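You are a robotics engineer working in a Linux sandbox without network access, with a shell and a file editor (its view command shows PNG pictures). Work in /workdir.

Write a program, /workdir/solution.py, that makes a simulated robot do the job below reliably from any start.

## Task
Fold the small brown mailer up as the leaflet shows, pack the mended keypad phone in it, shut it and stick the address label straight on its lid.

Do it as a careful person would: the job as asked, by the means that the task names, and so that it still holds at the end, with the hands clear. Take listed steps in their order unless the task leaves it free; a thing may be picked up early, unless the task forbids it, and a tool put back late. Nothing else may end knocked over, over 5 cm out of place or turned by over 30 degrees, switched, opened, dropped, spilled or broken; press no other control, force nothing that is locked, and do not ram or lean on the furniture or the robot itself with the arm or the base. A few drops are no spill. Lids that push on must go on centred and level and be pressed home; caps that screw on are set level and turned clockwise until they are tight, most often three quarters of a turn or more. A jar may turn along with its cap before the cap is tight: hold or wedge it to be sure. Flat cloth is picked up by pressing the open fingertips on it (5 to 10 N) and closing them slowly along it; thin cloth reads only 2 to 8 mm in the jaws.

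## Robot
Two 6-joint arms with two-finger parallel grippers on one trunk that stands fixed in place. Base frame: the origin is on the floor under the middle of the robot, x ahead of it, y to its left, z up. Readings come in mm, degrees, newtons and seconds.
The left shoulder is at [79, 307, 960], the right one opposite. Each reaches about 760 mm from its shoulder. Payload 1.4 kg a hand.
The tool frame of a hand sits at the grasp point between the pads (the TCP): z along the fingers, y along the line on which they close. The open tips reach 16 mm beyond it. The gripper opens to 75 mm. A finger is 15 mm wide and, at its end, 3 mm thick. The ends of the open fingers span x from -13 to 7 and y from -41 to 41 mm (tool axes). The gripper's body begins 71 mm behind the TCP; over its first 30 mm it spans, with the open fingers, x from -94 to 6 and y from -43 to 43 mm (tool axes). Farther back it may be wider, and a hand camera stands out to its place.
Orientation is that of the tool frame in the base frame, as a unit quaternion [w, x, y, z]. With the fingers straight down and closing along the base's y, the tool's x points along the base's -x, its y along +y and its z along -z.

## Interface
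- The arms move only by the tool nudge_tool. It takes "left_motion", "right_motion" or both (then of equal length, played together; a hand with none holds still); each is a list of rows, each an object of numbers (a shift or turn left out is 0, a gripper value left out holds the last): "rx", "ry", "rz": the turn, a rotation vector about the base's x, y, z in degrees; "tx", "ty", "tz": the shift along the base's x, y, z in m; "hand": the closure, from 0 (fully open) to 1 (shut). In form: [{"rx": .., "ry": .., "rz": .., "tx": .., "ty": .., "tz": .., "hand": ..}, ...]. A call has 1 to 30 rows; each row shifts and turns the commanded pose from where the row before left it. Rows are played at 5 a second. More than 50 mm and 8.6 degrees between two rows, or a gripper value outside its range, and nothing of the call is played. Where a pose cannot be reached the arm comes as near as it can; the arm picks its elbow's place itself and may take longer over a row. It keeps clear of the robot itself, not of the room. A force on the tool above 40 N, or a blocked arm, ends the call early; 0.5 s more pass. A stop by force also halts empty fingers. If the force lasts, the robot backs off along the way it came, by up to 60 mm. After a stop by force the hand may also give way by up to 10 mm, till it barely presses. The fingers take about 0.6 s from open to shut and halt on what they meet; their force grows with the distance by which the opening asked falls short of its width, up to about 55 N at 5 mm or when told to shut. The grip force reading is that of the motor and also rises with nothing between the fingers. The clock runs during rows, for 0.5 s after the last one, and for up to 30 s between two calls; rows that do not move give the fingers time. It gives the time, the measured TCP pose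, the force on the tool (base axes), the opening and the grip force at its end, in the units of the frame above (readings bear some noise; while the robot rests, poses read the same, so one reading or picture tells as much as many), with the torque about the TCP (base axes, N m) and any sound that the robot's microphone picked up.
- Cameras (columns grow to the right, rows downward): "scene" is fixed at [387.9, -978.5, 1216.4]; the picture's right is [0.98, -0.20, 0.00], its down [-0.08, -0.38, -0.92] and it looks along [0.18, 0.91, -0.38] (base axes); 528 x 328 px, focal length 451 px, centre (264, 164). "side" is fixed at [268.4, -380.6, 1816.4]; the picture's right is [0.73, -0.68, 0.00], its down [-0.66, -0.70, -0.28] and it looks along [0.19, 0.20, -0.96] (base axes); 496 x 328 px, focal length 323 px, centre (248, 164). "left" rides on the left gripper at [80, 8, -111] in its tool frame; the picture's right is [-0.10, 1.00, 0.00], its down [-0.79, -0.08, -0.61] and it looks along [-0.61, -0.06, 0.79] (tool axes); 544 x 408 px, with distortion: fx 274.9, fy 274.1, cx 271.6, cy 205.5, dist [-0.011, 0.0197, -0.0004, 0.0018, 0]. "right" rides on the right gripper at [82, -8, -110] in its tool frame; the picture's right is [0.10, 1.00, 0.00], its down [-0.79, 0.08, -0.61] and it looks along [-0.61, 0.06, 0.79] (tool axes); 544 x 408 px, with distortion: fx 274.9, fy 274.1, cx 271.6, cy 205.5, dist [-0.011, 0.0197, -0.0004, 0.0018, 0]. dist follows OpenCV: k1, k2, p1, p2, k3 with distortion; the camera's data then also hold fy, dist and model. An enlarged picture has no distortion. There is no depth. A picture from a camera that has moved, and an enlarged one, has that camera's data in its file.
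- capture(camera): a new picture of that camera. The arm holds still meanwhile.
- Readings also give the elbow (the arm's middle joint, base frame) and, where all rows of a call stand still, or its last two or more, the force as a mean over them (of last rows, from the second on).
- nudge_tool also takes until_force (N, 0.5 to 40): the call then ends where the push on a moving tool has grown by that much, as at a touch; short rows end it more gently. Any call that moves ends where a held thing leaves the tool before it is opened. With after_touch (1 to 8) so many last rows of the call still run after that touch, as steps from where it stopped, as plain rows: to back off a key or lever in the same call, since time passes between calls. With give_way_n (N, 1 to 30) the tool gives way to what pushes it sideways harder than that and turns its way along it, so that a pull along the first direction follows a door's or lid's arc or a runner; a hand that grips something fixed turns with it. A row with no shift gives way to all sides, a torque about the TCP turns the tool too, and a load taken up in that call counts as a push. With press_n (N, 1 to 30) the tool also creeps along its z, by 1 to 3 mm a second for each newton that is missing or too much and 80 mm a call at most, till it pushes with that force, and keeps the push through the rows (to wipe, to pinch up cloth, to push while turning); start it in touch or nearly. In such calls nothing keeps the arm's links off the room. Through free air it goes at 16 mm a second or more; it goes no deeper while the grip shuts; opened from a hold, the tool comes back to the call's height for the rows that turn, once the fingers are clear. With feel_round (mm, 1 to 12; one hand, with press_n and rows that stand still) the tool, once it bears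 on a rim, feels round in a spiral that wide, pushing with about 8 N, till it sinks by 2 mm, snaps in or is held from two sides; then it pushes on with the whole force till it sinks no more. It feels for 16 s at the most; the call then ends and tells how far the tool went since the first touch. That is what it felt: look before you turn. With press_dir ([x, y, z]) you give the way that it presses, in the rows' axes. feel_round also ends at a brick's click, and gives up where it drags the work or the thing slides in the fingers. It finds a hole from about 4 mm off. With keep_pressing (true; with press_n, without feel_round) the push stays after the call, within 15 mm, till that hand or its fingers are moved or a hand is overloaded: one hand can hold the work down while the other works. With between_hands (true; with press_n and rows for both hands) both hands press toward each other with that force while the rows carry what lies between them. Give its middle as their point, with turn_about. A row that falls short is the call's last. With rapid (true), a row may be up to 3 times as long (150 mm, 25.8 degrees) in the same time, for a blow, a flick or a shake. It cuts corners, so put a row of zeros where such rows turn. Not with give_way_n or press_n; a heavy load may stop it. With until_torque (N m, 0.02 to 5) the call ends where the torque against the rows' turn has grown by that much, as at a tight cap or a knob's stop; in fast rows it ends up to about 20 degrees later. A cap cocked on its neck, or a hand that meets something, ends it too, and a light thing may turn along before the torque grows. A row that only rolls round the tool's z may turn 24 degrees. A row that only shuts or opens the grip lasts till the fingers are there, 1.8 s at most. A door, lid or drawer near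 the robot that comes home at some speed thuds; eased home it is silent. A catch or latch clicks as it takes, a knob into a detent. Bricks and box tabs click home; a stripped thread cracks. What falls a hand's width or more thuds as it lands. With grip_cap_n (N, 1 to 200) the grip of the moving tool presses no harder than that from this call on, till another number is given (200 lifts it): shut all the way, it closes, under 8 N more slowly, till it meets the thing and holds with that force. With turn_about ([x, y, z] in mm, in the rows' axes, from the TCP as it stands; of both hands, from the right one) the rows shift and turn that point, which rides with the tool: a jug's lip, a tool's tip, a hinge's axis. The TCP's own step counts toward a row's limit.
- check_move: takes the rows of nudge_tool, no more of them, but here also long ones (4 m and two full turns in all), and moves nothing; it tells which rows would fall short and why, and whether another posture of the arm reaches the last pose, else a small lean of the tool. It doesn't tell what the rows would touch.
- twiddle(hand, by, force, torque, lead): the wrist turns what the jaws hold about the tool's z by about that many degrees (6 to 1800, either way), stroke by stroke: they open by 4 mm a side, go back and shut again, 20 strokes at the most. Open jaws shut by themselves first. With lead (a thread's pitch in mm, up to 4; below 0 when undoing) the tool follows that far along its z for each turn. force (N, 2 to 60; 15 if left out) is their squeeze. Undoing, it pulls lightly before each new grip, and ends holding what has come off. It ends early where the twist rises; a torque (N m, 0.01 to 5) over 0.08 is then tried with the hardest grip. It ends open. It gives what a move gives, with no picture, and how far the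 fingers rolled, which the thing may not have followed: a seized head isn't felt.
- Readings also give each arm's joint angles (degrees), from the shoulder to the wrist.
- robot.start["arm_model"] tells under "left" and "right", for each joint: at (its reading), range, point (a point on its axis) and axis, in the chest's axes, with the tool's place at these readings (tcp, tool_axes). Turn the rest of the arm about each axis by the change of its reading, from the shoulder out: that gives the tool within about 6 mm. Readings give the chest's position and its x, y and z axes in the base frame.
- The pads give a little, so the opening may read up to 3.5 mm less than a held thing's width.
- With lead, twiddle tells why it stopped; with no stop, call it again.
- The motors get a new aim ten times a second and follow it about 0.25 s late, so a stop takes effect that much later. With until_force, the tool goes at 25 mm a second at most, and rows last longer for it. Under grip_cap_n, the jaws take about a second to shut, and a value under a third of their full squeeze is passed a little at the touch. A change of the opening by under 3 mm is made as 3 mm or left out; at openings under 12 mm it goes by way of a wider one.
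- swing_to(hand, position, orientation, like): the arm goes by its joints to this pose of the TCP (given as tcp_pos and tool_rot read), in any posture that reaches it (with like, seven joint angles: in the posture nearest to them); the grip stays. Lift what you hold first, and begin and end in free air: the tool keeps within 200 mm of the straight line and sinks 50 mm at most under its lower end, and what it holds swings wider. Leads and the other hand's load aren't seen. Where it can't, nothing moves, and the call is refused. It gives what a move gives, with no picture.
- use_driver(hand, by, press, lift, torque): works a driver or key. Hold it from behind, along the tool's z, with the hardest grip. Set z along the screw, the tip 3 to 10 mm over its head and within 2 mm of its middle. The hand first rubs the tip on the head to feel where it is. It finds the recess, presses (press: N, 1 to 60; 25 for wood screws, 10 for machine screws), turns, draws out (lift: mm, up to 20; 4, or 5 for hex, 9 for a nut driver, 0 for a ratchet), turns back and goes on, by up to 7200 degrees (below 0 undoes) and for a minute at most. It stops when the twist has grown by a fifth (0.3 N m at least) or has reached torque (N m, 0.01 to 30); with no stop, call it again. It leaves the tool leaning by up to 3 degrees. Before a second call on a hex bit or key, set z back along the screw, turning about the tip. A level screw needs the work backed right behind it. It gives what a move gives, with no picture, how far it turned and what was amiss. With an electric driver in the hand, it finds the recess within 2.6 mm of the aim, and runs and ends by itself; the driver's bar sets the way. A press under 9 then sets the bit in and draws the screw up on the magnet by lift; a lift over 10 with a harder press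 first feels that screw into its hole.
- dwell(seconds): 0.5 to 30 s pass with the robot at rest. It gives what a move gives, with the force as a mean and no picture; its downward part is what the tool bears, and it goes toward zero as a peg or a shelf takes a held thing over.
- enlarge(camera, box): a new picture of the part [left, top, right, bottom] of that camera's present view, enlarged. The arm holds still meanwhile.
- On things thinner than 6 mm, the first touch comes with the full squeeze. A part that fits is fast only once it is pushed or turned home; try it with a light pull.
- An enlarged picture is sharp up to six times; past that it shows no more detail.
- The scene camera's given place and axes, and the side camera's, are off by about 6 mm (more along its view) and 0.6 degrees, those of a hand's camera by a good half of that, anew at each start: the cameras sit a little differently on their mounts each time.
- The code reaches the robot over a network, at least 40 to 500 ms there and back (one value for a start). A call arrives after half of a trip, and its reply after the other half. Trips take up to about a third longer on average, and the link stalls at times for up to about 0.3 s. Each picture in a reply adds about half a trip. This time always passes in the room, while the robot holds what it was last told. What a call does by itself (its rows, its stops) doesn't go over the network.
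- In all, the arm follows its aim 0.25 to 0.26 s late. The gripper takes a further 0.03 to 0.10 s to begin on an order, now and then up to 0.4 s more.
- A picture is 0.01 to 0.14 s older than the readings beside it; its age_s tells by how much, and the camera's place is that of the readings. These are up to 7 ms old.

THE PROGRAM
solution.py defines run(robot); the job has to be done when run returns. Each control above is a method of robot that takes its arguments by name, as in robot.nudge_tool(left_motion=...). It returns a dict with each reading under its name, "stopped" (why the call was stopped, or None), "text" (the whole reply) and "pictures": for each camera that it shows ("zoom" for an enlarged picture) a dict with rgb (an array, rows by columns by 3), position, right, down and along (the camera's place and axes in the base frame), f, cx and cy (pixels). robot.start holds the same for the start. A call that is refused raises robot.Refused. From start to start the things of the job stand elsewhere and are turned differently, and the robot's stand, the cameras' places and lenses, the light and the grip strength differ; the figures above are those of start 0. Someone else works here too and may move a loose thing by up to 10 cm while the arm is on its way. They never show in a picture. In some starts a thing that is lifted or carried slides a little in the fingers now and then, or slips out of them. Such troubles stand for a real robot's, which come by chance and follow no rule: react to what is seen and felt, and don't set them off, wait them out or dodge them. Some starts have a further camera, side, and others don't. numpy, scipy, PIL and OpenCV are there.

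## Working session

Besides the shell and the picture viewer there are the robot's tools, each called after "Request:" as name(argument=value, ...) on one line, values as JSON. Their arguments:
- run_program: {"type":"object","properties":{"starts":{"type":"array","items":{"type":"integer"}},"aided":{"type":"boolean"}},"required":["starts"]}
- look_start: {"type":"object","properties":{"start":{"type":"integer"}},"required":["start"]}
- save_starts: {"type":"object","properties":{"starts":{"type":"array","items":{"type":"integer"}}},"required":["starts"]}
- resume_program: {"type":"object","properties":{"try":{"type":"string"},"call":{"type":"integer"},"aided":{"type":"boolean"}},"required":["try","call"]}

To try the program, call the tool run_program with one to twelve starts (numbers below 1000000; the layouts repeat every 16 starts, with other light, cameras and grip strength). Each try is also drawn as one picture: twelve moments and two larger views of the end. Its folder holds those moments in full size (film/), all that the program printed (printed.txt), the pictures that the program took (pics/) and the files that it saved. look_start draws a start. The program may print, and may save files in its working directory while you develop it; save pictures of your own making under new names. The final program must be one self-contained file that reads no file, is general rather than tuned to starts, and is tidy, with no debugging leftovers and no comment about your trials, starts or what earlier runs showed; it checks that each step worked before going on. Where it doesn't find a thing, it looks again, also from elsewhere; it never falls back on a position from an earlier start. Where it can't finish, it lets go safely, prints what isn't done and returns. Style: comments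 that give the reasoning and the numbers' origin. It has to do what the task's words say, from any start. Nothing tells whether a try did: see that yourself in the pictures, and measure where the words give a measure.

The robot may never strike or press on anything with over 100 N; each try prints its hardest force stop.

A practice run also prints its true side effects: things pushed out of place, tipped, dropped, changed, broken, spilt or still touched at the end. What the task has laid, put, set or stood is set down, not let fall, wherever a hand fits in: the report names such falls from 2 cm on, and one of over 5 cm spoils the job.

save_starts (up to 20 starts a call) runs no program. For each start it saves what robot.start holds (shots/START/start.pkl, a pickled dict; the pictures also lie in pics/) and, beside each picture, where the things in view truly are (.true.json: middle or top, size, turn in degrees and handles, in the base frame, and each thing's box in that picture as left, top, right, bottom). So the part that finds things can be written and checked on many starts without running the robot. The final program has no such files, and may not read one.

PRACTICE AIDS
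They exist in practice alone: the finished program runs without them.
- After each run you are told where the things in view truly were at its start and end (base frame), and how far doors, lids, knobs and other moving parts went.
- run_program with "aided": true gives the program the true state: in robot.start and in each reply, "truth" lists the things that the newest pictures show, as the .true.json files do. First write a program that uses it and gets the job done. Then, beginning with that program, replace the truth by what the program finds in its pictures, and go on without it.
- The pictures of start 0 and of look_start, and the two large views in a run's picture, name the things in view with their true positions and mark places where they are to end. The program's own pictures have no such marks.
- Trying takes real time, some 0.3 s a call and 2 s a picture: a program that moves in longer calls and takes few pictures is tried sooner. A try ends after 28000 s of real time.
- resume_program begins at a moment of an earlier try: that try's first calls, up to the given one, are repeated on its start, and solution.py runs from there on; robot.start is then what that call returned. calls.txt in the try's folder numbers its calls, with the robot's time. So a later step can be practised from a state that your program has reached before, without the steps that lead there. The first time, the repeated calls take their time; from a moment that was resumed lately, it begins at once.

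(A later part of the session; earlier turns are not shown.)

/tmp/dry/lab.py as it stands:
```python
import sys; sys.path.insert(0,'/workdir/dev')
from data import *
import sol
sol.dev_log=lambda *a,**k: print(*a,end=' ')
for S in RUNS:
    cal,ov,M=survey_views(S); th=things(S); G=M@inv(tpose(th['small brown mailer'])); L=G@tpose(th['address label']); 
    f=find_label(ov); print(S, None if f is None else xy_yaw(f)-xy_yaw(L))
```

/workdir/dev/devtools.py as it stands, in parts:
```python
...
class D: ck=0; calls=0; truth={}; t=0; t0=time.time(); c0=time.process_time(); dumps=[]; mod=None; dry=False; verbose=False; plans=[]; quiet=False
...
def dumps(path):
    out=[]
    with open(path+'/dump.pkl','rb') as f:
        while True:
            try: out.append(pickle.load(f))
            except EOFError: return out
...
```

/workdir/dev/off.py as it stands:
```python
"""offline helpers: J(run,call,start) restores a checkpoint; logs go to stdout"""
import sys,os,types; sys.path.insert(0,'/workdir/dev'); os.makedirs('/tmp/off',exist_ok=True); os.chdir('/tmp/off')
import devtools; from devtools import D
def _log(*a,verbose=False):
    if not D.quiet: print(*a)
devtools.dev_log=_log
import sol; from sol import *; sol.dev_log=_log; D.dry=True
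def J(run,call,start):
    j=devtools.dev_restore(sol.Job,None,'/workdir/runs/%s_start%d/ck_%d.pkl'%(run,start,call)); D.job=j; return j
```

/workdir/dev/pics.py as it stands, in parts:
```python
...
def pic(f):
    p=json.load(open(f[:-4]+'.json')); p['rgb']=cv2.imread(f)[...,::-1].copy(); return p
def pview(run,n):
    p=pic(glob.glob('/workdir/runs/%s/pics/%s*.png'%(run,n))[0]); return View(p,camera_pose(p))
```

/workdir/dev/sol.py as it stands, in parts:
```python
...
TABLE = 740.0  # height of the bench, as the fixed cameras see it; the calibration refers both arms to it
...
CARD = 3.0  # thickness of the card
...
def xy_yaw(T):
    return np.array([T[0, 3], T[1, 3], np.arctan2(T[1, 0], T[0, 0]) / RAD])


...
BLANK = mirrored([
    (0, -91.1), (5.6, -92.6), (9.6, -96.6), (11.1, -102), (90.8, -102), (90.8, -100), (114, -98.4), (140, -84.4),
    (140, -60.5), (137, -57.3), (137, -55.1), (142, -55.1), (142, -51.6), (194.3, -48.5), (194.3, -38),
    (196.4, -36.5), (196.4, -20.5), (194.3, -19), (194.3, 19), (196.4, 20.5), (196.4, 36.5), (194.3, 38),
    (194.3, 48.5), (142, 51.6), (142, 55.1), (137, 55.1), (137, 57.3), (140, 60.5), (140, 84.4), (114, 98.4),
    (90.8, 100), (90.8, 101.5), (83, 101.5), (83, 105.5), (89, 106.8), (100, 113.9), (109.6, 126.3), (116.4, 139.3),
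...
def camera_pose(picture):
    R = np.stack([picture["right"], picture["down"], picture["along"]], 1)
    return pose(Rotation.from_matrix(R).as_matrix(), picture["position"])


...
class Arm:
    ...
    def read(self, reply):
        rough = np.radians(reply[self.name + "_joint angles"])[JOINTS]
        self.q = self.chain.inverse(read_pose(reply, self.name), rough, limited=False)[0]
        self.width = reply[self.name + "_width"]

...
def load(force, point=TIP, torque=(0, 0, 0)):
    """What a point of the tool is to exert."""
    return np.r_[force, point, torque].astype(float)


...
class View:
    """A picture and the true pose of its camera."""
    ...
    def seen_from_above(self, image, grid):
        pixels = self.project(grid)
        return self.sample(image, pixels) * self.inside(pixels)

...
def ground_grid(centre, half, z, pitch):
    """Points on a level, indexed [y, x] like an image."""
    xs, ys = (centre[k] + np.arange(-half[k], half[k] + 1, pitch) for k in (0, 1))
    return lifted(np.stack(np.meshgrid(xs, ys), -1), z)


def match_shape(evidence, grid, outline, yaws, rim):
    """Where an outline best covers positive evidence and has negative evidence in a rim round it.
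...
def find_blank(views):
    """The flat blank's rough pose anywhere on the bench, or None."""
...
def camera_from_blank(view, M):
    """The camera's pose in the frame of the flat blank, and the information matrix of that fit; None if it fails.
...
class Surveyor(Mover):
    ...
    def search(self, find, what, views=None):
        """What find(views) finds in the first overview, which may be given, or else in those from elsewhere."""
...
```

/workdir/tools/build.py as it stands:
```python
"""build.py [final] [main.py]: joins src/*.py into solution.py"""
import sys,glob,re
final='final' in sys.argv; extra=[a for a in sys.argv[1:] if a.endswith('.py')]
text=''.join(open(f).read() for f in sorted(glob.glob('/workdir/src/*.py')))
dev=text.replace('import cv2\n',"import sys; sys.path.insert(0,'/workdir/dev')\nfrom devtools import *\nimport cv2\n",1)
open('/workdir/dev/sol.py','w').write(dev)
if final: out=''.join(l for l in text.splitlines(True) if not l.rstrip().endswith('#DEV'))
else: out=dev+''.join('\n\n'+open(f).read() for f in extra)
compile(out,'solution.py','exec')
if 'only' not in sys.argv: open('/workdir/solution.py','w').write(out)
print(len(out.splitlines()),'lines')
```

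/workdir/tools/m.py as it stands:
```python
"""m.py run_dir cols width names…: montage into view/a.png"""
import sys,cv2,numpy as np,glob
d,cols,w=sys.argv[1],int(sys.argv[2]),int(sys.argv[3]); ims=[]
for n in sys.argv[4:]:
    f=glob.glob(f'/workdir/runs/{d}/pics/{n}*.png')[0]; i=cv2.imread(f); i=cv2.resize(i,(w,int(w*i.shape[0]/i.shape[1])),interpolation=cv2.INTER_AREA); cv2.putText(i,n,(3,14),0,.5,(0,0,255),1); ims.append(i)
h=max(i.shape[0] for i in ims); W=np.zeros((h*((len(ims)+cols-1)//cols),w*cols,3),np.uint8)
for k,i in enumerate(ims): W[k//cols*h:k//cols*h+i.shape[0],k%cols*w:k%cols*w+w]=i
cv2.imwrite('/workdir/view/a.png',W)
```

```bash
cd /workdir; cat src/55_things.py; cat src/70_survey.py
```

```text
# ---------------------------------------------------------------------------------------------------- other things
# Sizes as measured in calibrated pictures; the leaflet is an A3 board that leans back on a stand.
PHONE = np.array([112, 48, 17.0])
FEEDER = np.array([120, 118, 75.0])
LABEL = np.array([60, 90.0])
LABEL_OUT = 38  # the label's middle lies this far in front of the feeder's
LEAFLET = np.array([420, 297.0])
LEAFLET_SLOPE = 60


def mosaic(views, image, grid):
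    """The median of what the views show at the points of a grid; only what truly lies there is sharp in it."""
    layers = []
    for view in views:
        pixels = view.project(grid)
        layers.append(np.where(view.inside(pixels) & (view.sample(view.hidden, pixels) < 0.1),
                               view.sample(image(view), pixels), np.nan))
    layers, count = np.sort(layers, 0), np.isfinite(layers).sum(0)
    return np.take_along_axis(layers, np.maximum(count - 1, 0)[None] // 2, 0)[0]


def find_bench(views, M):
    """The bench's near edge (x) and left edge (y), and the pose of the leaflet's foot; None if that is not seen.

    The bench is square to the robot. It is the coolest grey in sight; floor, walls and paper are all warmer.
    """
    grid = ground_grid((550, 50), (400, 550), TABLE, 4)
    warm = cv2.medianBlur(np.float32(np.nan_to_num(mosaic(views, lambda view: view.warmth, grid), nan=-1)), 3)
    known = (warm > -0.1) & (BLANK_SHAPE.distance(apply(inv(M), grid)) > 6)
    bench = np.clip((0.03 - warm) / 0.02, -1, 1) * known
    xs, ys = grid[0, :, 0], grid[:, 0, 1]
    # The corner that has the most bench beyond it and to its right.
    covered = np.cumsum(np.cumsum(bench[:, xs < 620][:, ::-1], 1)[:, ::-1], 0)
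    j, i = np.unravel_index(covered.argmax(), covered.shape)
    near, left = xs[i], ys[j]
    paper = -bench * ((grid[..., 0] > near + 250) & (grid[..., 1] < left))
    foot, score = match_shape(paper, grid, rectangle(LEAFLET[0], 40) + (0, 20), range(-120, -59, 2), 24)
    return (near, left, foot) if score > 0.3 else None


def blue_patches(view):
    """The outlines of blue things. The phone is blue all round its dark face, so their hulls show all of it."""
    blue = np.uint8((view.warmth < -0.35) & (view.rgb[..., 2] > 30))
    contours = cv2.findContours(cv2.morphologyEx(blue, cv2.MORPH_CLOSE, np.ones((9, 9))), cv2.RETR_EXTERNAL,
                                cv2.CHAIN_APPROX_SIMPLE)[0]
    return [hull for hull in map(cv2.convexHull, contours) if cv2.contourArea(hull) > 80]


def find_phone(views, floor=TABLE):
    """The pose of the middle of the phone's underside, or None. Fits a box with round corners to its silhouettes."""
    grid, patches, evidence = ground_grid((470, 0), (330, 520), floor + PHONE[2], 4), [], 0
    for view in views:
        patches.append(blue_patches(view))
        filled = cv2.drawContours(np.zeros_like(view.light), patches[-1], -1, 1.0, cv2.FILLED)
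        evidence = evidence + view.seen_from_above(filled - (1 - filled) * (1 - view.hidden), grid)
    rough, score = match_shape(np.clip(evidence, -1, 1), grid, rectangle(*PHONE[:2]), range(-90, 90, 6), 16)
    if score < 0.4:
        return None
    corners = np.vstack([rectangle(*(PHONE[:2] - cut)) for cut in ((0, 12), (3.5, 3.5), (12, 0))])
    corners = np.vstack([lifted(corners, 2), lifted(corners, PHONE[2] - 1)])
    directions, extents = np.array([(cos(a), sin(a)) for a in range(0, 360, 15)]), []
    for view, hulls in zip(views, patches):
        middle = view.project(rough[:3, 3]).tolist()
        for hull in (h[:, 0] + 0.5 for h in hulls if cv2.pointPolygonTest(h, middle, False) > 0):
            farthest = hull[(hull @ directions.T).argmax(0)]
            free = view.inside(farthest) & (view.sample(view.hidden, farthest + 4 * directions) < 0.1)
            extents.append((view, directions[free], (farthest * directions).sum(1)[free]))
    if sum(len(extent) for _, _, extent in extents) < 12:
        return None

    def misfit(x):  # x[3] lets the blur of the pictures widen all silhouettes alike
        points = apply(level(*x[:3], floor), corners)
        return np.concatenate([(view.project(points) @ ways.T).max(0) + x[3] - extent for view, ways, extent in extents])

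    return level(*least_squares(misfit, [*xy_yaw(rough), 0], loss="cauchy", f_scale=0.7).x[:3], floor)


def unprinted(view, pixels):
    """The brightness with the label's print closed over."""
    return cv2.morphologyEx(view.light, cv2.MORPH_CLOSE, np.ones((pixels, pixels)))


def whiteness(view):
    """+1 on the label, about 0 on the bench, and -1 on the dark feeder."""
    bench = np.median(view.light[(np.abs(view.warmth) < 0.03) & (view.light > 90)])
    return np.interp(unprinted(view, 9) / min(bench, 195), (0.45, 1, 1.2), (-1, 0, 1)) * (view.warmth < 0.08)


def fit_label(views, make, x, spread, reaches=(10, 6, 4, 3)):
    """Moves the label's outline make(x) onto its edges in the pictures; `spread` is how well x is known already.

    Gives x and the share of the outline that was found where the fit has it.
    """
    (points, along), start = edge_samples(rectangle(*LABEL), 3), np.r_[x, 0.0]
    images = [unprinted(view, 7) for view in views]
    x = start  # its last number lets the blur of the pictures widen the outline
    for reach in reaches:
        L, edges = make(x[:-1]), []
        for view, image in zip(views, images):
            found, normal, height = view.edges(image, apply(L, points), along @ L[:3, :3].T, reach, past_dark=True)
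            edges.append((view, points[height > 12], found[height > 12], normal[height > 12]))

        def misfit(x):
            return np.concatenate([((view.project(apply(make(x[:-1]), p)) - found) * normal).sum(1) + x[-1]
                                   for view, p, found, normal in edges] + [(x - start) / np.r_[spread, 0.3] * 0.5])

        fit = least_squares(misfit, x, loss="cauchy", f_scale=reach / 6)
        x = fit.x
    return x[:-1], (np.abs(fit.fun[:-len(x)]) < 1.5).sum() / len(points) / len(views)


def find_label(views, doubt=0.01):
    """The pose of the label on its feeder, or None. Its free end (-Y) points roughly at the robot.

    doubt: the mm by which its height may differ from the feeder's; only a close-up can tell that.
    """
    top = TABLE + FEEDER[2]
    grid, corners = ground_grid((470, 0), (330, 560), top, 3), lifted(rectangle(*LABEL))
    evidence = sum(view.seen_from_above(whiteness(view), grid) for view in views)
    rough, score = match_shape(np.clip(evidence / min(2, len(views)), -1, 1), grid, rectangle(*LABEL), range(-150, -29, 4), 12)
    views = [view for view in views if view.inside(view.project(apply(rough, corners))).all()
             and view.sample(whiteness(view), view.project(apply(rough, 0.8 * corners))).min() > 0]
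    if score < 0.4 or not views:
        return None
    x, share = fit_label(views, lambda x: level(*x), [*xy_yaw(rough), top], [20, 20, 10, doubt])
    dev_log("  label", x, round(score, 2), round(share, 2), len(views), verbose=True)  #DEV
    return level(*x) if share > 0.35 else None


# ---------------------------------------------------------------------------------------------------- looking round
OVERVIEWS = [((5, 190), (35, 190)), ((15, 300), (42, 300)), ((-5, 130), (25, 130))]


class Surveyor(Mover):
    """Finds the things on the bench."""

    def picture(self, arm):
        return View(self.rig.call("capture", camera=arm.name)["pictures"][arm.name], arm.pose() @ arm.mount)

    def overview(self, *stands):
        """Pictures from high over each half of the bench. stands: how far the hands tip back, and how far out they are."""
        views = []
        for back, out in stands:
            self.travel_both({side: place(AHEAD @ hand_turn(side, (0, back, 0)), (290 + 2 * back, -out * side, 980))
                              for side in HANDS}, 0, cap=20, rest=2)
            views += [self.picture(arm) for arm in self.arms.values()]
        return views

    def calibration_poses(self, arm, count, seed):
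        """Poses that see the blank from 200 to 290 mm above it, with joint angles as unlike each other as can be."""
        rng, n = np.random.default_rng(seed), 1500
        R = AHEAD @ hand_turn(arm.side, rng.uniform((-20, -15, -30), (45, 45, 110), (n, 3)))
        sight = R @ (-0.45, 0, 0.89)  # a little above the middle of the picture, where the fingers are not
        target = apply(self.M, (0, 30, 0)) + lifted(rng.uniform(-40, 40, (n, 2)))
        T = place(R, target + sight * (rng.uniform(200, 290, n) / sight[:, 2])[:, None], arm.mount[:3, 3])
        x, y, z = T[:, :3, 3].T
        T = T[(z > 870) & (z < 1050) & (x > 200) & (x < 500) & (np.abs(y) < 330)]  # above the feeder, short of the leaflet
        T = T[self.spare(arm, T[:, None], 0, other=self.standing(self.arms[-arm.side])) > 5][:60]
        if len(T) < count:
            raise Failed("the blank lies where the cameras cannot see it well")
        q = np.array([arm.chain.inverse(t, arm.q)[0] for t in T])
        scaled = (q - q.mean(0)) / q.std(0)
        chosen = [np.argmax((scaled ** 2).sum(1))]
        while len(chosen) < count:
            chosen.append(np.argmax(np.min([((scaled - scaled[k]) ** 2).sum(1) for k in chosen], 0)))
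        return T[sorted(chosen, key=lambda k: q[k, 5])]

    def parking(self, side):
        return place(AHEAD @ hand_turn(side, (10, 5, 20)), (320, self.M[1, 3] / 2 - 320 * side, 940))

    def park(self):
        self.travel_both({side: self.parking(side) for side in HANDS}, 0, cap=20, rest=0)

    def calibrate(self, seed):
        """Calibrates both arms on the flat blank. Tells whether the pictures agree; they do not if it has been moved."""
        sightings = []
        for side, arm in self.arms.items():
            aside = place(AHEAD @ hand_turn(-side, (10, 10, 20)), (290, 420 * side, 960))
            self.travel_both({-side: aside, side: arm.goal}, 0)
            for T in self.calibration_poses(arm, 7, seed):
                self.travel(arm, T, rest=2)
                fit = camera_from_blank(self.picture(arm), self.M)
                if fit:
                    sightings.append((arm, arm.bent(), *fit))
        self.M, misfits = calibrate_arms(self.arms, self.M, sightings)
        dev_log("  misfits", misfits)  #DEV
        agreeing = [arm for (arm, *_), misfit in zip(sightings, misfits) if misfit < 3]
        if len(agreeing) >= len(sightings) - 1 and min(map(agreeing.count, self.arms.values())) >= 5:
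            return True
        for arm in self.arms.values():
            arm.calibrate(UNCALIBRATED)
        return False

    def note_phone(self, phone):
        self.phone, self.blocks["phone"] = phone, (shift(phone, EZ * PHONE[2] / 2), PHONE / 2)

    def note_label(self, label):
        self.label = label
        self.blocks["feeder"] = (label @ pose(None, (0, LABEL_OUT, -FEEDER[2] / 2)), FEEDER / 2)
        self.blocks["label"] = (label, np.r_[LABEL / 2, 1])

    def search(self, find, what, views=None):
        """What find(views) finds in the first overview, which may be given, or else in those from elsewhere."""
        for stands in OVERVIEWS:
            found = find(views or self.overview(*stands))
            if found is not None:
                return found
            views = None
        raise Lost(f"the {what} is not to be seen")

    def survey(self):
        for arm in self.arms.values():
            self.rig.anchor(arm)
        for attempt in range(4):
            try:
                self.M = self.search(find_blank, "flat mailer")
                if self.calibrate(attempt):
                    break
            except Failed as failure:
                dev_log("  FAILED", failure)  #DEV
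                continue
        else:
            raise Lost("the arms could not be calibrated on the flat mailer")
        views = self.overview(*OVERVIEWS[0])
        dev_gauge(self)  #DEV
        dev_dump("overview2", views, self.M)  #DEV
        self.near, self.left, foot = self.search(lambda views: find_bench(views, self.M), "leaflet", views)
        board = foot @ about((0, 0, 0), EX, LEAFLET_SLOPE) @ pose(None, (0, LEAFLET[1] / 2, -40))
        self.blocks["leaflet"] = (board, np.r_[LEAFLET / 2, 40])
        self.note_phone(self.search(find_phone, "phone", views))
        self.note_label(self.search(find_label, "label", views))
        dev_log("  bench", self.near, self.left, xy_yaw(foot), "phone", xy_yaw(self.phone), "label", xy_yaw(self.label))  #DEV

    def viewpoint(self, arm, target, like, other=()):
        """A pose that has the target in the upper part of the picture, above the fingers. like: hand_tilt and distance."""
        def make(x):
            R = AHEAD @ hand_tilt(arm.side, x[:, 0], x[:, 1])
            camera = target - R @ (-sin(15), 0, cos(15)) * x[:, 2:]
            return inv(self.M) @ place(R, camera, arm.mount[:3, 3])[:, None]

        return self.M @ self.best(arm, make, like, [15, 25, 60], 0, other=other)[0][0]

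    def close_views(self, tilt, azimuth, distance):
        """Each hand sees the mailer aslant from its own side."""
        height = max(apply(F, lifted(PANELS[name].outline.points))[:, 2].max() for name, F in frames(self.angles).items())
        target = apply(self.M, (0, 45 if self.angles["back"] < 50 else 5, min(height / 3, 45)))
        left = self.viewpoint(self.arms[-1], target, [tilt, azimuth, distance])
        right = self.viewpoint(self.arms[1], target, [tilt, azimuth, distance], swept(self.arms[-1], [left], 0))
        self.travel_both({-1: left, 1: right}, 0, cap=20, rest=2)
        return [self.picture(arm) for arm in self.arms.values()]

    def look(self):
        """Reads the mailer's place and creases anew. If it is not where it was, the search widens to the whole bench."""
        for attempt, like in enumerate(2 * [(27, 55, 335), (15, 80, 350)]):
            if attempt == 2:
                self.M = locate(self.overview(*OVERVIEWS[0]), level(450, 50, -90), self.angles, 330, 180)
            # Only from low down does a lid that is not quite shut stand out against the bench.
            views = self.close_views(*((50, 85, 310) if self.angles["lid"] > 60 and attempt == 0 else like))
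            reading = read_mailer(views, self.M, self.angles, 50, 24)
            if reading.share < 0.9:
                reading = max(reading, read_mailer(views, self.M, self.angles, 140, 72), key=lambda r: r.share)
            moved = np.linalg.norm(reading.M[:3, 3] - self.M[:3, 3])
            dev_look(self, views, reading)  #DEV
            if reading.share > 0.7:
                self.M, self.angles = reading.M, reading.angles
            if reading.share > (0.7 if attempt else 0.85) and moved < 70:
                return views
        raise Lost("the mailer cannot be made out")
```

```bash
cd /workdir; cat dev/pics.py; cat /tmp/w/lab.py; ls runs/084_start1605/ ; ls runs/084_start1605/pics | grep png | tr '\n' ' '; cat runs/084_start1605/printed.txt; python3 tools/m.py 084_start1605 4 1400 004_left 006_right 013_left 016_left 032_right 035_right 040_right 047_right
```

```text
"""views from the pictures that a try saved (poses as the motors read them)"""
exec(open('/workdir/dev/off.py').read())
import json,glob
def pic(f):
    p=json.load(open(f[:-4]+'.json')); p['rgb']=cv2.imread(f)[...,::-1].copy(); return p
def pview(run,n):
    p=pic(glob.glob('/workdir/runs/%s/pics/%s*.png'%(run,n))[0]); return View(p,camera_pose(p))
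exec(open('/workdir/dev/pics.py').read())
ims=[]
for run,ns in (('084_start1614',['052_','059_']),('084_start1615',['683_','698_','709_','713_'])):
    for n in ns:
        v=pview(run,n); w=whiteness(v); u=unprinted(v,9); bench=np.median(v.light[(np.abs(v.warmth) < 0.03) & (v.light > 90)])
        lab=(u>np.percentile(u,99.3)); L=find_label([v],3)
        print(run,n,'white',v.white.round(2),'bench',round(float(bench)),'label light',np.median(u[lab]).round(),'warmth',np.percentile(v.warmth[lab],[10,50,90]).round(2),None if L is None else xy_yaw(L).round())
        ims.append(cv2.resize(np.uint8((w+1)*127),(400,300)))
cv2.imwrite('/workdir/view/a.png',np.vstack([np.hstack(ims[:3]),np.hstack(ims[3:])]))
calls.txt
film
film.png
pics
printed.txt
solution.py
000_left.png 000_right.png 000_scene.png 000_side.png 004_left.png 006_right.png 008_left.png 009_right.png 013_left.png 016_left.png 018_left.png 021_left.png 023_left.png 026_left.png 028_left.png 032_right.png 035_right.png 037_right.png 040_right.png 042_right.png 045_right.png 047_right.png 050_left.png 051_right.png 053_left.png 054_right.png 058_left.png 061_left.png 064_left.png 066_left.png 069_left.png 071_left.png 074_left.png 078_right.png 080_right.png 083_right.png 085_right.png 088_right.png 090_right.png 092_right.png 095_left.png 096_right.png 098_left.png 099_right.png 103_left.png 105_left.png 108_left.png 110_left.png 112_left.png 115_left.png 117_left.png 121_right.png 123_right.png 125_right.png 128_right.png 130_right.png 132_right.png 135_right.png 137_left.png 138_right.png 140_left.png 141_right.png 145_left.png 147_left.png 149_left.png 151_left.png 154_left.png 156_left.png 158_left.png 162_right.png 164_right.png 166_right.png 168_right.png 171_right.png 173_right.png 175_right.png Giving up: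 the arms could not be calibrated on the flat mailer
Not done: the mailer is not folded up, the phone is not packed, the lid is not shut, the label is not on the lid
```

View /workdir/view/a.png

```text
read_image /workdir/view/a.png failed: ret.returncode=1, ret.stderr=b'convert: the picture is 5600x2100 pixels; each side may be at most 4096\n'
```

```bash
cd /workdir; python3 tools/build.py only; cat dev/off.py; cat > /tmp/w/cal.py <<'E'
exec(open('/workdir/dev/pics.py').read())
run='084_start1605'
ov=[pview(run,n) for n in ('004_','006_','008_','009_')]
M=find_blank(ov); print(xy_yaw(M))
for n in '013 016 018 021 023 026 028 032 035 037 040 042 045 047'.split():
    v=pview(run,n+'_'); f=camera_from_blank(v,M); print(n,v.white.round(2),f is not None)
E
python3 /tmp/w/cal.py
```

```text
2648 lines
"""offline helpers: J(run,call,start) restores a checkpoint; logs go to stdout"""
import sys,os,types; sys.path.insert(0,'/workdir/dev'); os.makedirs('/tmp/off',exist_ok=True); os.chdir('/tmp/off')
import devtools; from devtools import D
def _log(*a,verbose=False):
    if not D.quiet: print(*a)
devtools.dev_log=_log
import sol; from sol import *; sol.dev_log=_log; D.dry=True
def J(run,call,start):
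    j=devtools.dev_restore(sol.Job,None,'/workdir/runs/%s_start%d/ck_%d.pkl'%(run,start,call)); D.job=j; return j
  blank [539.6 -37.6  72. ] 0.6
[539.6 -37.6  72. ]
  blank fit 104 1.32
013 [1. 1. 1.] False
  blank fit 103 0.8
016 [1. 1. 1.] False
  blank fit 93 1.54
018 [1. 1. 1.] False
  blank fit 143 1.32
021 [1. 1. 1.] False
  blank fit 86 1.7
023 [1. 1. 1.] False
  blank fit 70 1.18
026 [1. 1. 1.] False
  blank fit 130 1.24
028 [1. 1. 1.] False
  blank fit 116 0.98
032 [1. 1. 1.] False
  blank fit 102 1.59
035 [1. 1. 1.] False
  blank fit 141 1.36
037 [1. 1. 1.] False
  blank fit 87 1.42
040 [1. 1. 1.] False
042 [1. 1. 1.] False
  blank fit 86 1.41
045 [1. 1. 1.] False
  blank fit 137 0.92
047 [1. 1. 1.] False
```

```bash
cd /workdir; python3 tools/m.py 084_start1605 4 400 000_scene 000_side 004_left 006_right 008_left 009_right 013_left 016_left 032_right 035_right 040_right 047_right
```

```text
(no output)
```

View /workdir/view/a.png

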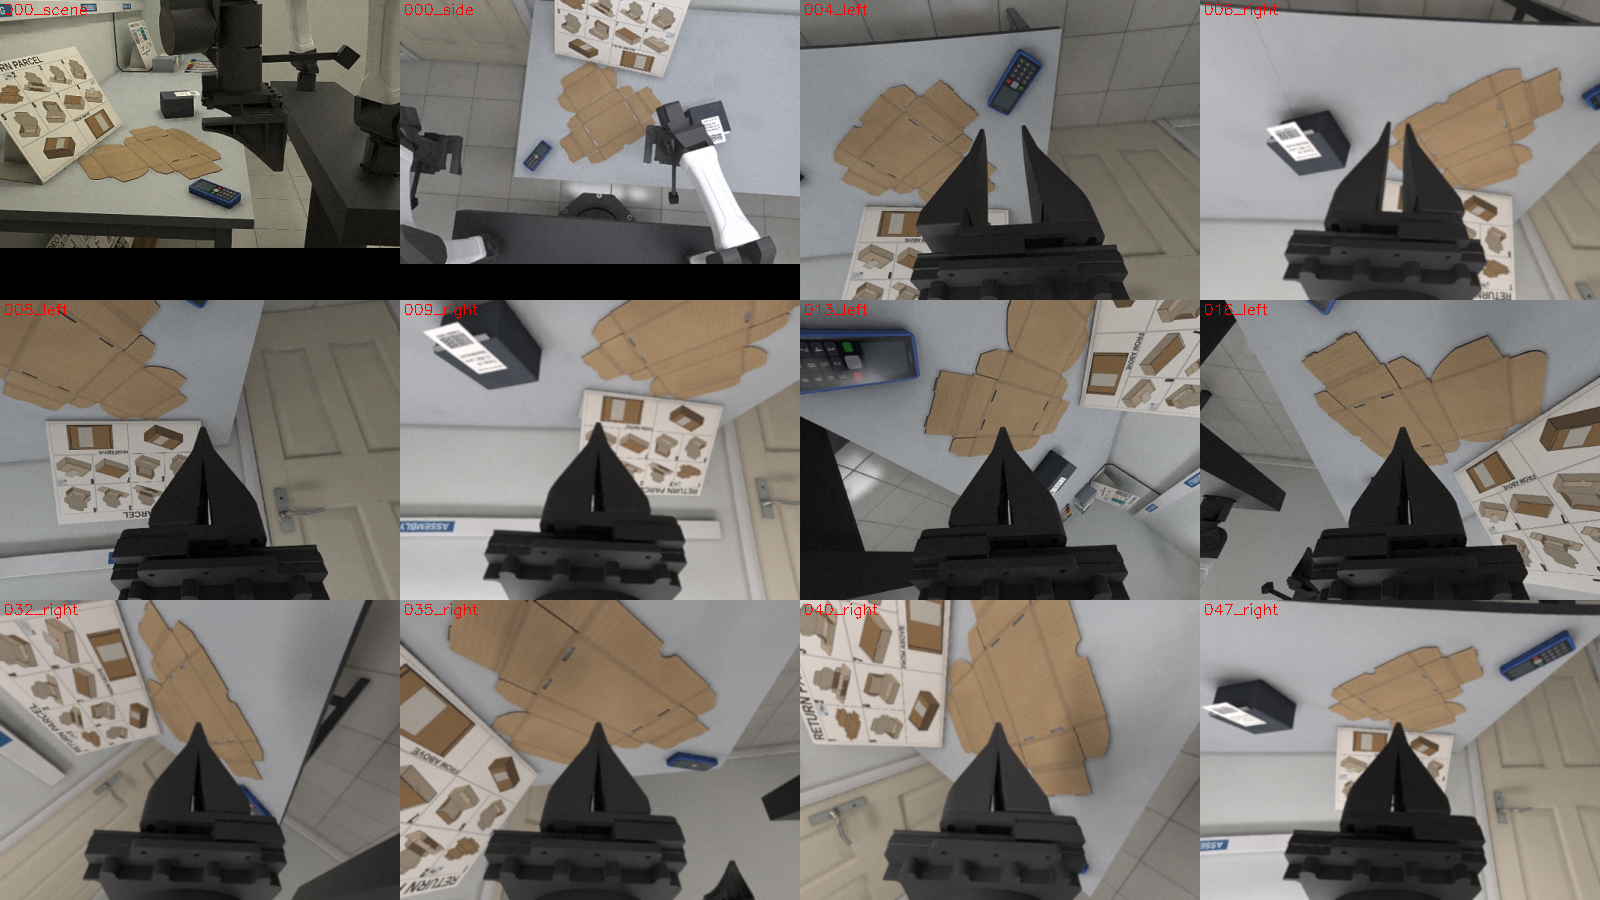

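```bash
cd /workdir; ls runs | wc -l; ls runs | sed 's/_start.*//' | sort | uniq -c | tail -30 | tr '\n' ' '; for r in runs/08[0-4]_*; do echo $r $(ls $r/pics | grep png | sed -n 4,9p | tr '\n' ' '); done | head -50; ls shots | tr '\n' ' '; df -h /workdir | tail -1
```

```text
159
      1 056       1 057       1 058       1 059       1 060       1 061       1 062       1 063       1 064       1 065       1 066       1 067       4 068      10 069       4 070       3 071       3 072       1 073       1 074       1 075       6 076       5 077       5 078       4 079       4 080       5 081       6 082       6 083      10 084      13 dry runs/080_start32 000_side.png 004_left.png 005_right.png 008_left.png 009_right.png 013_left.png
runs/080_start34 000_side.png 005_left.png 006_right.png 008_left.png 009_right.png 013_left.png
runs/080_start37 000_side.png 004_left.png 005_right.png 008_left.png 009_right.png 013_left.png
runs/080_start41 000_side.png 004_left.png 005_right.png 008_left.png 009_right.png 013_left.png
runs/081_start11 000_side.png 005_left.png 006_right.png 008_left.png 009_right.png 013_left.png
runs/081_start19 000_side.png 004_left.png 005_right.png 008_left.png 009_right.png 013_left.png
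runs/081_start32 000_side.png 004_left.png 005_right.png 008_left.png 009_right.png 013_left.png
runs/081_start34 000_side.png 005_left.png 006_right.png 008_left.png 009_right.png 013_left.png
runs/081_start41 000_side.png 004_left.png 005_right.png 008_left.png 009_right.png 013_left.png
runs/082_start19 000_side.png 004_left.png 005_right.png 008_left.png 009_right.png 013_left.png
runs/082_start23 000_side.png 004_left.png 005_right.png 008_left.png 009_right.png 014_left.png
runs/082_start28 000_side.png 004_left.png 005_right.png 008_left.png 009_right.png 013_left.png
runs/082_start32 000_side.png 004_left.png 005_right.png 008_left.png 009_right.png 013_left.png
runs/082_start34 000_side.png 005_left.png 006_right.png 008_left.png 009_right.png 013_left.png
runs/082_start41 000_side.png 004_left.png 005_right.png 008_left.png 009_right.png 013_left.png
runs/083_start32 000_side.png 004_left.png 005_right.png 008_left.png 009_right.png 013_left.png
runs/083_start33 000_side.png 004_left.png 006_right.png 008_left.png 009_right.png 013_left.png
runs/083_start36 000_side.png 004_left.png 005_right.png 008_left.png 009_right.png 013_left.png
runs/083_start38 000_side.png 005_left.png 006_right.png 008_left.png 009_right.png 013_left.png
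runs/083_start41 000_side.png 004_left.png 005_right.png 008_left.png 009_right.png 013_left.png
runs/083_start42 000_side.png 005_left.png 006_right.png 008_left.png 009_right.png 013_left.png
runs/084_start1602 000_side.png 004_left.png 005_right.png 008_left.png 009_right.png 013_left.png
runs/084_start1603 000_side.png 005_left.png 006_right.png 008_left.png 009_right.png 014_left.png
runs/084_start1605 000_side.png 004_left.png 006_right.png 008_left.png 009_right.png 013_left.png
runs/084_start1607 000_side.png 004_left.png 005_right.png 008_left.png 009_right.png 014_left.png
runs/084_start1608 000_side.png 004_left.png 005_right.png 008_left.png 009_right.png 013_left.png
runs/084_start1611 000_side.png 004_left.png 005_right.png 008_left.png 009_right.png 013_left.png
runs/084_start1612 000_side.png 004_left.png 005_right.png 008_left.png 009_right.png 013_left.png
runs/084_start1613 000_side.png 004_left.png 005_right.png 008_left.png 009_right.png 013_left.png
runs/084_start1614 000_side.png 004_left.png 005_right.png 008_left.png 009_right.png 014_left.png
runs/084_start1615 000_side.png 005_left.png 006_right.png 008_left.png 009_right.png 013_left.png
0 1 10 11 12 13 14 15 2 3 4 5 6 7 8 9 /dev/vda        252G  9.1G   73G  12% /
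```

```bash
cd /workdir; cat > /tmp/w/blank.py <<'E'
exec(open('/workdir/dev/pics.py').read())
import time
D.quiet=True
truth={}
for s in range(16):
    t=json.load(open(glob.glob('/workdir/shots/%d/pics/*scene*.true.json'%s)[0]))
    truth[s]=t
print(json.dumps(truth[5])[:1500])
E
python3 /tmp/w/blank.py; cat dev/devtools.py | head -120
```

```text
{"time_s": 0.0, "things": [{"name": "small brown mailer", "centre": [496.0, -34.0, 741.0], "size": [186.0, 108.0, 3.0], "yaw": -54.0, "tilt": 0, "foot_top_z": [740.0, 743.0], "box": [239, 197, 323, 234]}, {"name": "mended keypad phone", "centre": [360.0, 221.0, 748.0], "size": [112.0, 48.0, 17.0], "yaw": 146.0, "tilt": 0, "foot_top_z": [740.0, 757.0], "box": [290, 256, 367, 304]}, {"name": "small brown mailer inside", "top": [500.0, -32.0, 743.0], "size": [142.0, 81.0], "yaw": -54.0}, {"name": "address label", "centre": [480.0, -381.0, 815.0], "size": [60.0, 90.0, 0.0], "yaw": -72.0, "tilt": 0, "foot_top_z": [814.0, 816.0], "box": [298, 143, 333, 148]}, {"name": "small brown mailer left front ear", "centre": [368.0, 12.0, 741.0], "handles": [[360.0, 29.0, 741.0]], "moves": "turns", "axis": [0.81, 0.59, 0.0], "pivot": [380.0, -8.0, 741.0], "now": -0.0, "shut_open": [90.0, 0.0], "box": [324, 222, 349, 236]}, {"name": "small brown mailer left inner wall", "centre": [395.0, 104.0, 741.0], "handles": [[386.0, 117.0, 741.0]], "moves": "turns", "axis": [0.81, 0.59, 0.0], "pivot": [409.0, 85.0, 741.0], "now": 0.0, "shut_open": [90.0, 0.0], "box": [283, 237, 348, 257]}, {"name": "small brown mailer left wall top", "centre": [411.0, 83.0, 741.0], "moves": "turns", "axis": [0.81, 0.59, 0.0], "pivot": [413.0, 80.0, 741.0], "now": 0.0, "shut_open": [90.0, 0.0], "box": [282, 236, 335, 246]}, {"name": "small brown mailer left outer wall",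 "centre": [427.0, 61.0, 741.0], "moves": "turns", "a
import numpy as np, glob, pickle, time, os, sys, traceback
np.set_printoptions(precision=1,suppress=True,linewidth=220)
class D: ck=0; calls=0; truth={}; t=0; t0=time.time(); c0=time.process_time(); dumps=[]; mod=None; dry=False; verbose=False; plans=[]; quiet=False
class StopRun(Exception): pass
def dev_log(*a,verbose=False):
    if D.quiet: return
    if a and a[0]=='>>' and D.stop and D.stop(*a[1:]): raise StopRun
    if a[0]=='>>': a=(*a,'@%d'%D.ck)
    for n in ['verbose.txt']+['log.txt']*(not verbose):
        with open(n,'a') as f: print(*a,file=f)
SHORT={'right ':'R','left ':'L','front ':'f','back ':'b','inner wall':'in','outer wall':'out','wall top':'top','lid wing':'wing','tuck flap':'tuck','fwall':'front','bwall':'back'}
def short(n):
    n=n[19:]
    for k,v in SHORT.items(): n=n.replace(k,v)
    return n
def dev_call(rig,name,r):
    D.calls+=1; D.t=r.get('t',D.t)
    if name in('capture','enlarge'):
        for t in r.get('truth') or []: D.truth[t['name']]=dict(t,call=D.calls)
    else:
        note=[l for l in r.get('text','').split('\n') if l and not l.startswith(('t:','left_','right_','chest','stops so far')) and 'joints allow' not in l]
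        if note and not D.dry: dev_log('  note#%d'%D.calls,' | '.join(note)[:300])
def true_state(age=4):
    A={};m=None
    for n,t in D.truth.items():
        if D.calls-t['call']>=age: continue
        if 'now' in t: A[short(n)]=t['now']
        if n=='small brown mailer': m=np.r_[t['centre'][:2],t['yaw']]
    return m,A
def clock(): return '#%d t%.0f wall%.0f cpu%.0f'%(D.calls,D.t,time.time()-D.t0,time.process_time()-D.c0)
def dev_truth(job,tag):
    m,A=true_state(); M=job.M; e=np.array([M[0,3],M[1,3],np.degrees(np.arctan2(M[1,0],M[0,0]))])
    s=' '.join('%s=%d%s'%(k,round(v),'(%+d)'%round(v-A[k]) if k in A and abs(v-A[k])>=2.5 else '' if k in A or not A else '?') for k,v in job.angles.items() if abs(v)>=2.5 or abs(A.get(k,0))>=2.5)
    dev_log('[%s %s]'%(tag,clock()),e,'' if m is None else 'err %s'%((e-m+180)%360-180),s)
def plain(x):
    if type(x).__name__=='View': return dict(rgb=np.rint(x.rgb*x.white).astype(np.uint8),f=x.focal[0],fy=x.focal[1],cx=x.centre[0],cy=x.centre[1],dist=x.distortion,T=x.T)
    if isinstance(x,(list,tuple)): return [plain(v) for v in x]
    return x
def dev_dump(tag,*a):
    if D.dry: return
    with open('dump.pkl','ab') as f: pickle.dump((tag,D.calls,plain(a),dict(D.truth)),f)
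def dev_plan(job,arm,x,gaps):
    w=sorted(gaps.items(),key=lambda kv:kv[1])[:3]; who=sys._getframe(2).f_code.co_name; D.plans.append((who,w[0][1],w[0][0],gaps['reach']))
    dev_log('  plan',who,arm.name,np.rint(x).astype(int),' '.join('%s %d'%(k,min(v,99)) for k,v in w),verbose=w[0][1]>-8)
def dev_route(job,arm,T,w,other,spare):
    if spare<-3:
        g=job.gaps(arm,T,w,other=other); k=min(g,key=lambda k:g[k][0]); dev_log('  route',arm.name,k,int(g[k][0]),sys._getframe(3).f_code.co_name,verbose=spare>-10)
def dev_checkpoint(job,tag=''):
    if D.dry: return
    S={k:v for k,v in vars(job).items() if k not in('rig','arms')}
    arms={s:dict(vars(a),chain=vars(a.chain)) for s,a in job.arms.items()}
    pickle.dump((S,arms,D.calls),open('ck_%d.pkl'%D.calls,'wb')); D.ck=D.calls
def dev_restore(cls,robot,path):
    import types
    mod=sys.modules[cls.__module__] if cls.__module__ in sys.modules else None
    start=pickle.load(open('/workdir/shots/0/start.pkl','rb')); job=cls(types.SimpleNamespace(start=start)); job.rig.robot=robot
    S,arms,D.calls=pickle.load(open(path,'rb')); vars(job).update(S)
    for s,a in job.arms.items():
        vars(a.chain).update(arms[s].pop('chain',{})); vars(a).update(arms[s])
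    return job
def dumps(path):
    out=[]
    with open(path+'/dump.pkl','rb') as f:
        while True:
            try: out.append(pickle.load(f))
            except EOFError: return out
D.peek=False; D.bias=0; D.spoil=False; D.G=None; D.aided=True; D.stop=None
def _level(x,y,yaw):
    c,s=np.cos(np.radians(yaw)),np.sin(np.radians(yaw)); return np.array([[c,-s,0,x],[s,c,0,y],[0,0,1,743.],[0,0,0,1]])
def dev_gauge(job):
    m,A=true_state(50)
    if m is not None: job.G=job.M@np.linalg.inv(_level(*m))
def zoom_box(job,name,half,z=40):
    p=job.fixed[name]; d=job.M[:3,3]+[0,0,z]-p['position']; c=np.array([d@p['right'],d@p['down']])/(d@p['along'])*p['f']+[p['cx'],p['cy']]; h=half*p['f']/(d@p['along'])
    H,W=p['shape'][:2]; return [int(max(0,c[0]-h*1.3)),int(max(0,c[1]-h)),int(min(W,c[0]+h*1.3)),int(min(H,c[1]+h))]
def fixed_cams(job):
    if not hasattr(job,'fixed'): job.fixed={n:dict({k:np.array(v) for k,v in p.items() if k in('position','right','down','along','f','cx','cy')},shape=p['rgb'].shape) for n,p in job.rig.robot.start['pictures'].items() if n in('scene','side')}
def state_text(A): return ' '.join('%s=%d'%(k,round(v)) for k,v in sorted(A.items()) if abs(v)>=2.5)
def dev_peek(job,tag):
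    if not D.peek or D.dry: return
    fixed_cams(job); job.rig.call('enlarge',camera='scene',box=zoom_box(job,'scene',130)); m,A=true_state(1)
    dev_log('   ~',tag,'#%d'%D.calls,m,state_text(A))
def dev_look(job,views,r):
    M=r.M; e=np.array([M[0,3],M[1,3],np.degrees(np.arctan2(M[1,0],M[0,0]))]); m,A,zoom,err=None,{},{},''
    if not D.dry:
        fixed_cams(job); keep=job.M; job.M=M; zoom=dict(job.rig.call('enlarge',camera='scene',box=zoom_box(job,'scene',190,50))['pictures']['zoom']); job.M=keep
        m,A=true_state(3); T=M
        if m is not None:
            T=job.G@_level(*m); d=np.linalg.inv(T)@M; d=np.array([d[0,3],d[1,3],np.degrees(np.arctan2(d[1,0],d[0,0]))])
            if np.abs(d).max()>3: err='MERR %s'%d.round()
        dev_dump('look',views,(job.M.copy(),dict(job.angles)),(T,{**r.angles,**{k:v for k,v in A.items() if k in r.angles}},list(A)),zoom,getattr(job,'G',None))
    hid=[s+n for s in 'LR' for n in('out','top','in','fear','bear') if r.angles[s+'out']>82 and r.angles[s+'top']+r.angles[s+'in']>165]
    off=lambda k: k in A and abs(r.angles[k]-A[k])>(4.5 if k not in hid else 20)
    dev_log('[%s]'%clock(),e.round(),'q%.2f'%r.share,err,' '.join('%s=%d%s'%(k,round(v),'(%d!)'%round(A[k]) if off(k) else '') for k,v in sorted(r.angles.items()) if off(k) or abs(v)>3.5 and (k not in hid or k[1:]=='out')))
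def dev_run(Job,robot,ck=None,first=None):
    try:
        if ck: job=dev_restore(Job,robot,glob.glob('/workdir/runs/%s_start*/ck_%d.pkl'%ck[:2] if len(ck)<3 else '/workdir/runs/%s_start%d/ck_%d.pkl'%(ck[0],ck[2],ck[1]))[0])
        else: D.job=job=Job(robot); job.survey()
        D.job=job
        if first: first(job)
        job.finish()
    except StopRun: pass
    except Exception: dev_log(traceback.format_exc()[-900:])
    dev_log('END',clock()); D.job.report()
def again(n,*a,most=2):
    "true when a step other than a pinch has been tried `most` times, or the mailer was slid 4 times for it"
    return (n!='pinch' and D.job.tries[n,a]>=most+(n=='raise_back')) or D.job.slides[n,a]>=4
def dev_label(job,tag):
    if not D.peek or D.dry: return
    fixed_cams(job); M=job.M; a=job.arms[1]; job.M=a.pose()@np.array([[1,0,0,0],[0,1,0,0],[0,0,1,45],[0,0,0,1.]]); box=zoom_box(job,'scene',70,0); job.M=M
    job.rig.call('enlarge',camera='scene',box=box); t=D.truth.get('address label',{}); m,A=true_state(1)
    dev_log('   ~',tag,'#%d'%D.calls,m,'label',{k:v for k,v in t.items() if k in('centre','yaw','tilt')},t.get('call')==D.calls,a.width,verbose=False)
def sabotage(n,*a):
    "spoils the first roll of each side in layouts whose mailer starts turned past 90 degrees"
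    if not hasattr(D,'mode'):
        M=D.job.M; y=np.degrees(np.arctan2(M[1,0],M[0,0])); D.mode='spoil' if y>getattr(D,'over',90) else 'none'
    D.spoil=n=='roll_side' and D.job.tries[n,a]==0 and D.mode=='spoil'; D.peek=n in('roll_side','stick_label')
    return n!='pinch' and D.job.tries[n,a]>=3+(n!='roll_side') or D.job.slides[n,a]>=6
```

```bash
cd /workdir; cat > /tmp/w/blank.py <<'E'
exec(open('/workdir/dev/pics.py').read())
import time,re
D.quiet=True
truth={}
for s in range(16):
    t=json.load(open(glob.glob('/workdir/shots/%d/pics/*scene*.true.json'%s)[0]))
    m=[x for x in t['things'] if x['name']=='small brown mailer'][0]; truth[s]=np.r_[m['centre'][:2],m['yaw']]
print({s:truth[s][2] for s in truth})
def new(views):
    grid = ground_grid((450, 0), (400, 520), TABLE + CARD, 5)
    layers=[view.seen_from_above(view.card, grid) for view in views]
    yaws=np.arange(-180,180,6)
    S=np.array([[match_shape(l,grid,BLANK,[y],25)[1] for l in layers] for y in yaws]).sum(1)
    yaw=yaws[S.argmax()]; second=S[np.abs((yaws-yaw+180)%360-180)>25].max()
    M,score=match_shape(np.clip(sum(layers)/2,-1,1),grid,BLANK,yaw+np.arange(-4,5,4),25)
    return M,score,S.max(),second
seen=set()
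for r in sorted(glob.glob('/workdir/runs/0[6-8]*_start*'),reverse=True):
    run=r.split('/')[-1]; s=int(run.split('start')[1])
    if s in seen: continue
    fs=sorted(f for f in glob.glob(r+'/pics/0[01]*.png') if re.search(r'/0(0[1-9]|10)_(left|right)',f))
    if len(fs)!=4: continue
    seen.add(s)
    vs=[View(pic(f),camera_pose(pic(f))) for f in fs]
    old=find_blank(vs); t=time.time(); M,sc,a,b=new(vs)
    e=lambda M:((xy_yaw(M)-truth[s%16]+180)%360-180).round()
    print(s,e(old),e(M),'%.2f %.2f %.2f %.1fs'%(sc,a,b,time.time()-t))
E
python3 /tmp/w/blank.py
```

```text
{0: np.float64(-90.0), 1: np.float64(-163.0), 2: np.float64(117.0), 3: np.float64(108.0), 4: np.float64(-96.0), 5: np.float64(-54.0), 6: np.float64(-86.0), 7: np.float64(58.0), 8: np.float64(-99.0), 9: np.float64(-108.0), 10: np.float64(-82.0), 11: np.float64(-172.0), 12: np.float64(-177.0), 13: np.float64(-102.0), 14: np.float64(-81.0), 15: np.float64(-49.0)}
1615 [-6.  6. -3.] [-6.  6. -3.] 0.75 2.24 1.87 0.2s
1614 [-15.  -9.   1.] [-15.  -6.  -1.] 0.59 2.00 1.72 0.2s
1613 [12. -3.  2.] [12. -1.  0.] 0.71 2.07 1.62 0.2s
1612 [12. -2. -3.] [12. -2. -3.] 0.79 2.56 2.04 0.2s
1611 [31.  1. -4.] [23.  1. -2.] 0.62 2.26 1.80 0.2s
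1608 [ -6. -16.  -5.] [ -2. -16.  -1.] 0.59 2.41 1.92 0.2s
1607 [-2. -3.  2.] [-2. -3.  2.] 0.47 1.34 1.27 0.2s
1605 [ 44.  -4. 126.] [  5. -29.   0.] 0.56 2.35 2.15 0.2s
1603 [10.  2. -4.] [ 9. -1. -2.] 0.54 1.34 1.27 0.2s
1602 [ 4. 10.  3.] [ 4. 10.  3.] 0.65 1.76 1.60 0.2s
42 [ 6.  3. -2.] [ 6.  3. -2.] 0.72 2.48 2.03 0.2s
41 [21.  1.  0.] [21.  1.  0.] 0.69 2.38 1.94 0.2s
38 [  4. -15.   2.] [ 4. -7.  0.] 0.70 2.42 1.97 0.2s
36 [-21.   5.   4.] [-21.   5.   4.] 0.66 2.24 2.03 0.2s
33 [ 4. 30. -1.] [ 1. 30.  1.] 0.62 2.18 1.81 0.2s
32 [-8.  9. -2.] [-13.   6.   0.] 0.76 2.18 1.88 0.2s
34 [ 2. 10. -1.] [ 2. 10. -1.] 0.62 1.66 1.53 0.2s
28 [ 7. -2. -3.] [ 7. -2. -3.] 0.82 2.51 2.02 0.2s
23 [ 6. -7. -2.] [ 6. -7. -2.] 0.48 1.39 1.33 0.2s
19 [ 5.  2. -4.] [ 4. -1. -2.] 0.54 1.34 1.26 0.2s
11 [36.  6. -4.] [28.  6. -2.] 0.58 2.23 1.82 0.2s
37 [ -7. -22.  -2.] [ -5. -24.   0.] 0.63 2.44 2.16 0.2s
29 [12.  2.  2.] [12. -6.  4.] 0.65 2.00 1.62 0.2s
30 [-6. -9. -3.] [-10. -11.  -1.] 0.60 2.02 1.75 0.2s
26 [-3.  3.  2.] [-3.  3.  2.] 0.71 2.47 2.00 0.2s
31 [-6.  6. -3.] [-6.  6. -3.] 0.75 2.28 1.92 0.2s
27 [-9.  0.  0.] [-2.  1. -2.] 0.64 2.22 1.81 0.2s
24 [ -1. -11.  -5.] [ -2. -11.  -1.] 0.65 2.42 1.93 0.2s
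21 [  3. -22.  -2.] [ 10. -29.   0.] 0.61 2.49 2.20 0.2s
17 [ 4. 25. -1.] [ 1. 25.  1.] 0.67 2.28 1.88 0.2s
8 [ -1. -11.  -5.] [ -2. -11.  -1.] 0.59 2.39 1.92 0.2s
6 [ 4.  5. -2.] [4. 3. 0.] 0.68 2.51 1.97 0.2s
4 [-21.   5.   0.] [-21.   5.   0.] 0.70 2.22 2.01 0.2s
2 [-1. 10.  3.] [-1. 10.  3.] 0.64 1.72 1.55 0.2s
0 [-13.   9.  -2.] [-13.  11.   0.] 0.74 2.17 1.90 0.2s
5 [ -2. -22.  -2.] [ -0. -29.   0.] 0.62 2.36 2.16 0.2s
9 [21. -4.  0.] [21. -4.  0.] 0.67 2.36 1.89 0.2s
7 [  6. -12.  -2.] [  6. -12.  -2.] 0.47 1.36 1.31 0.2s
15 [-1.  6. -3.] [-1.  6. -3.] 0.75 2.20 1.85 0.2s
13 [12. -3.  2.] [12. -1.  0.] 0.68 2.02 1.60 0.2s
12 [12. -2. -3.] [12. -2. -3.] 0.77 2.52 2.03 0.2s
3 [ 5.  7. -4.] [ 9.  9. -2.] 0.54 1.35 1.26 0.3s
1 [ 9. 30. -1.] [ 6. 30.  1.] 0.60 2.13 1.81 0.3s
```

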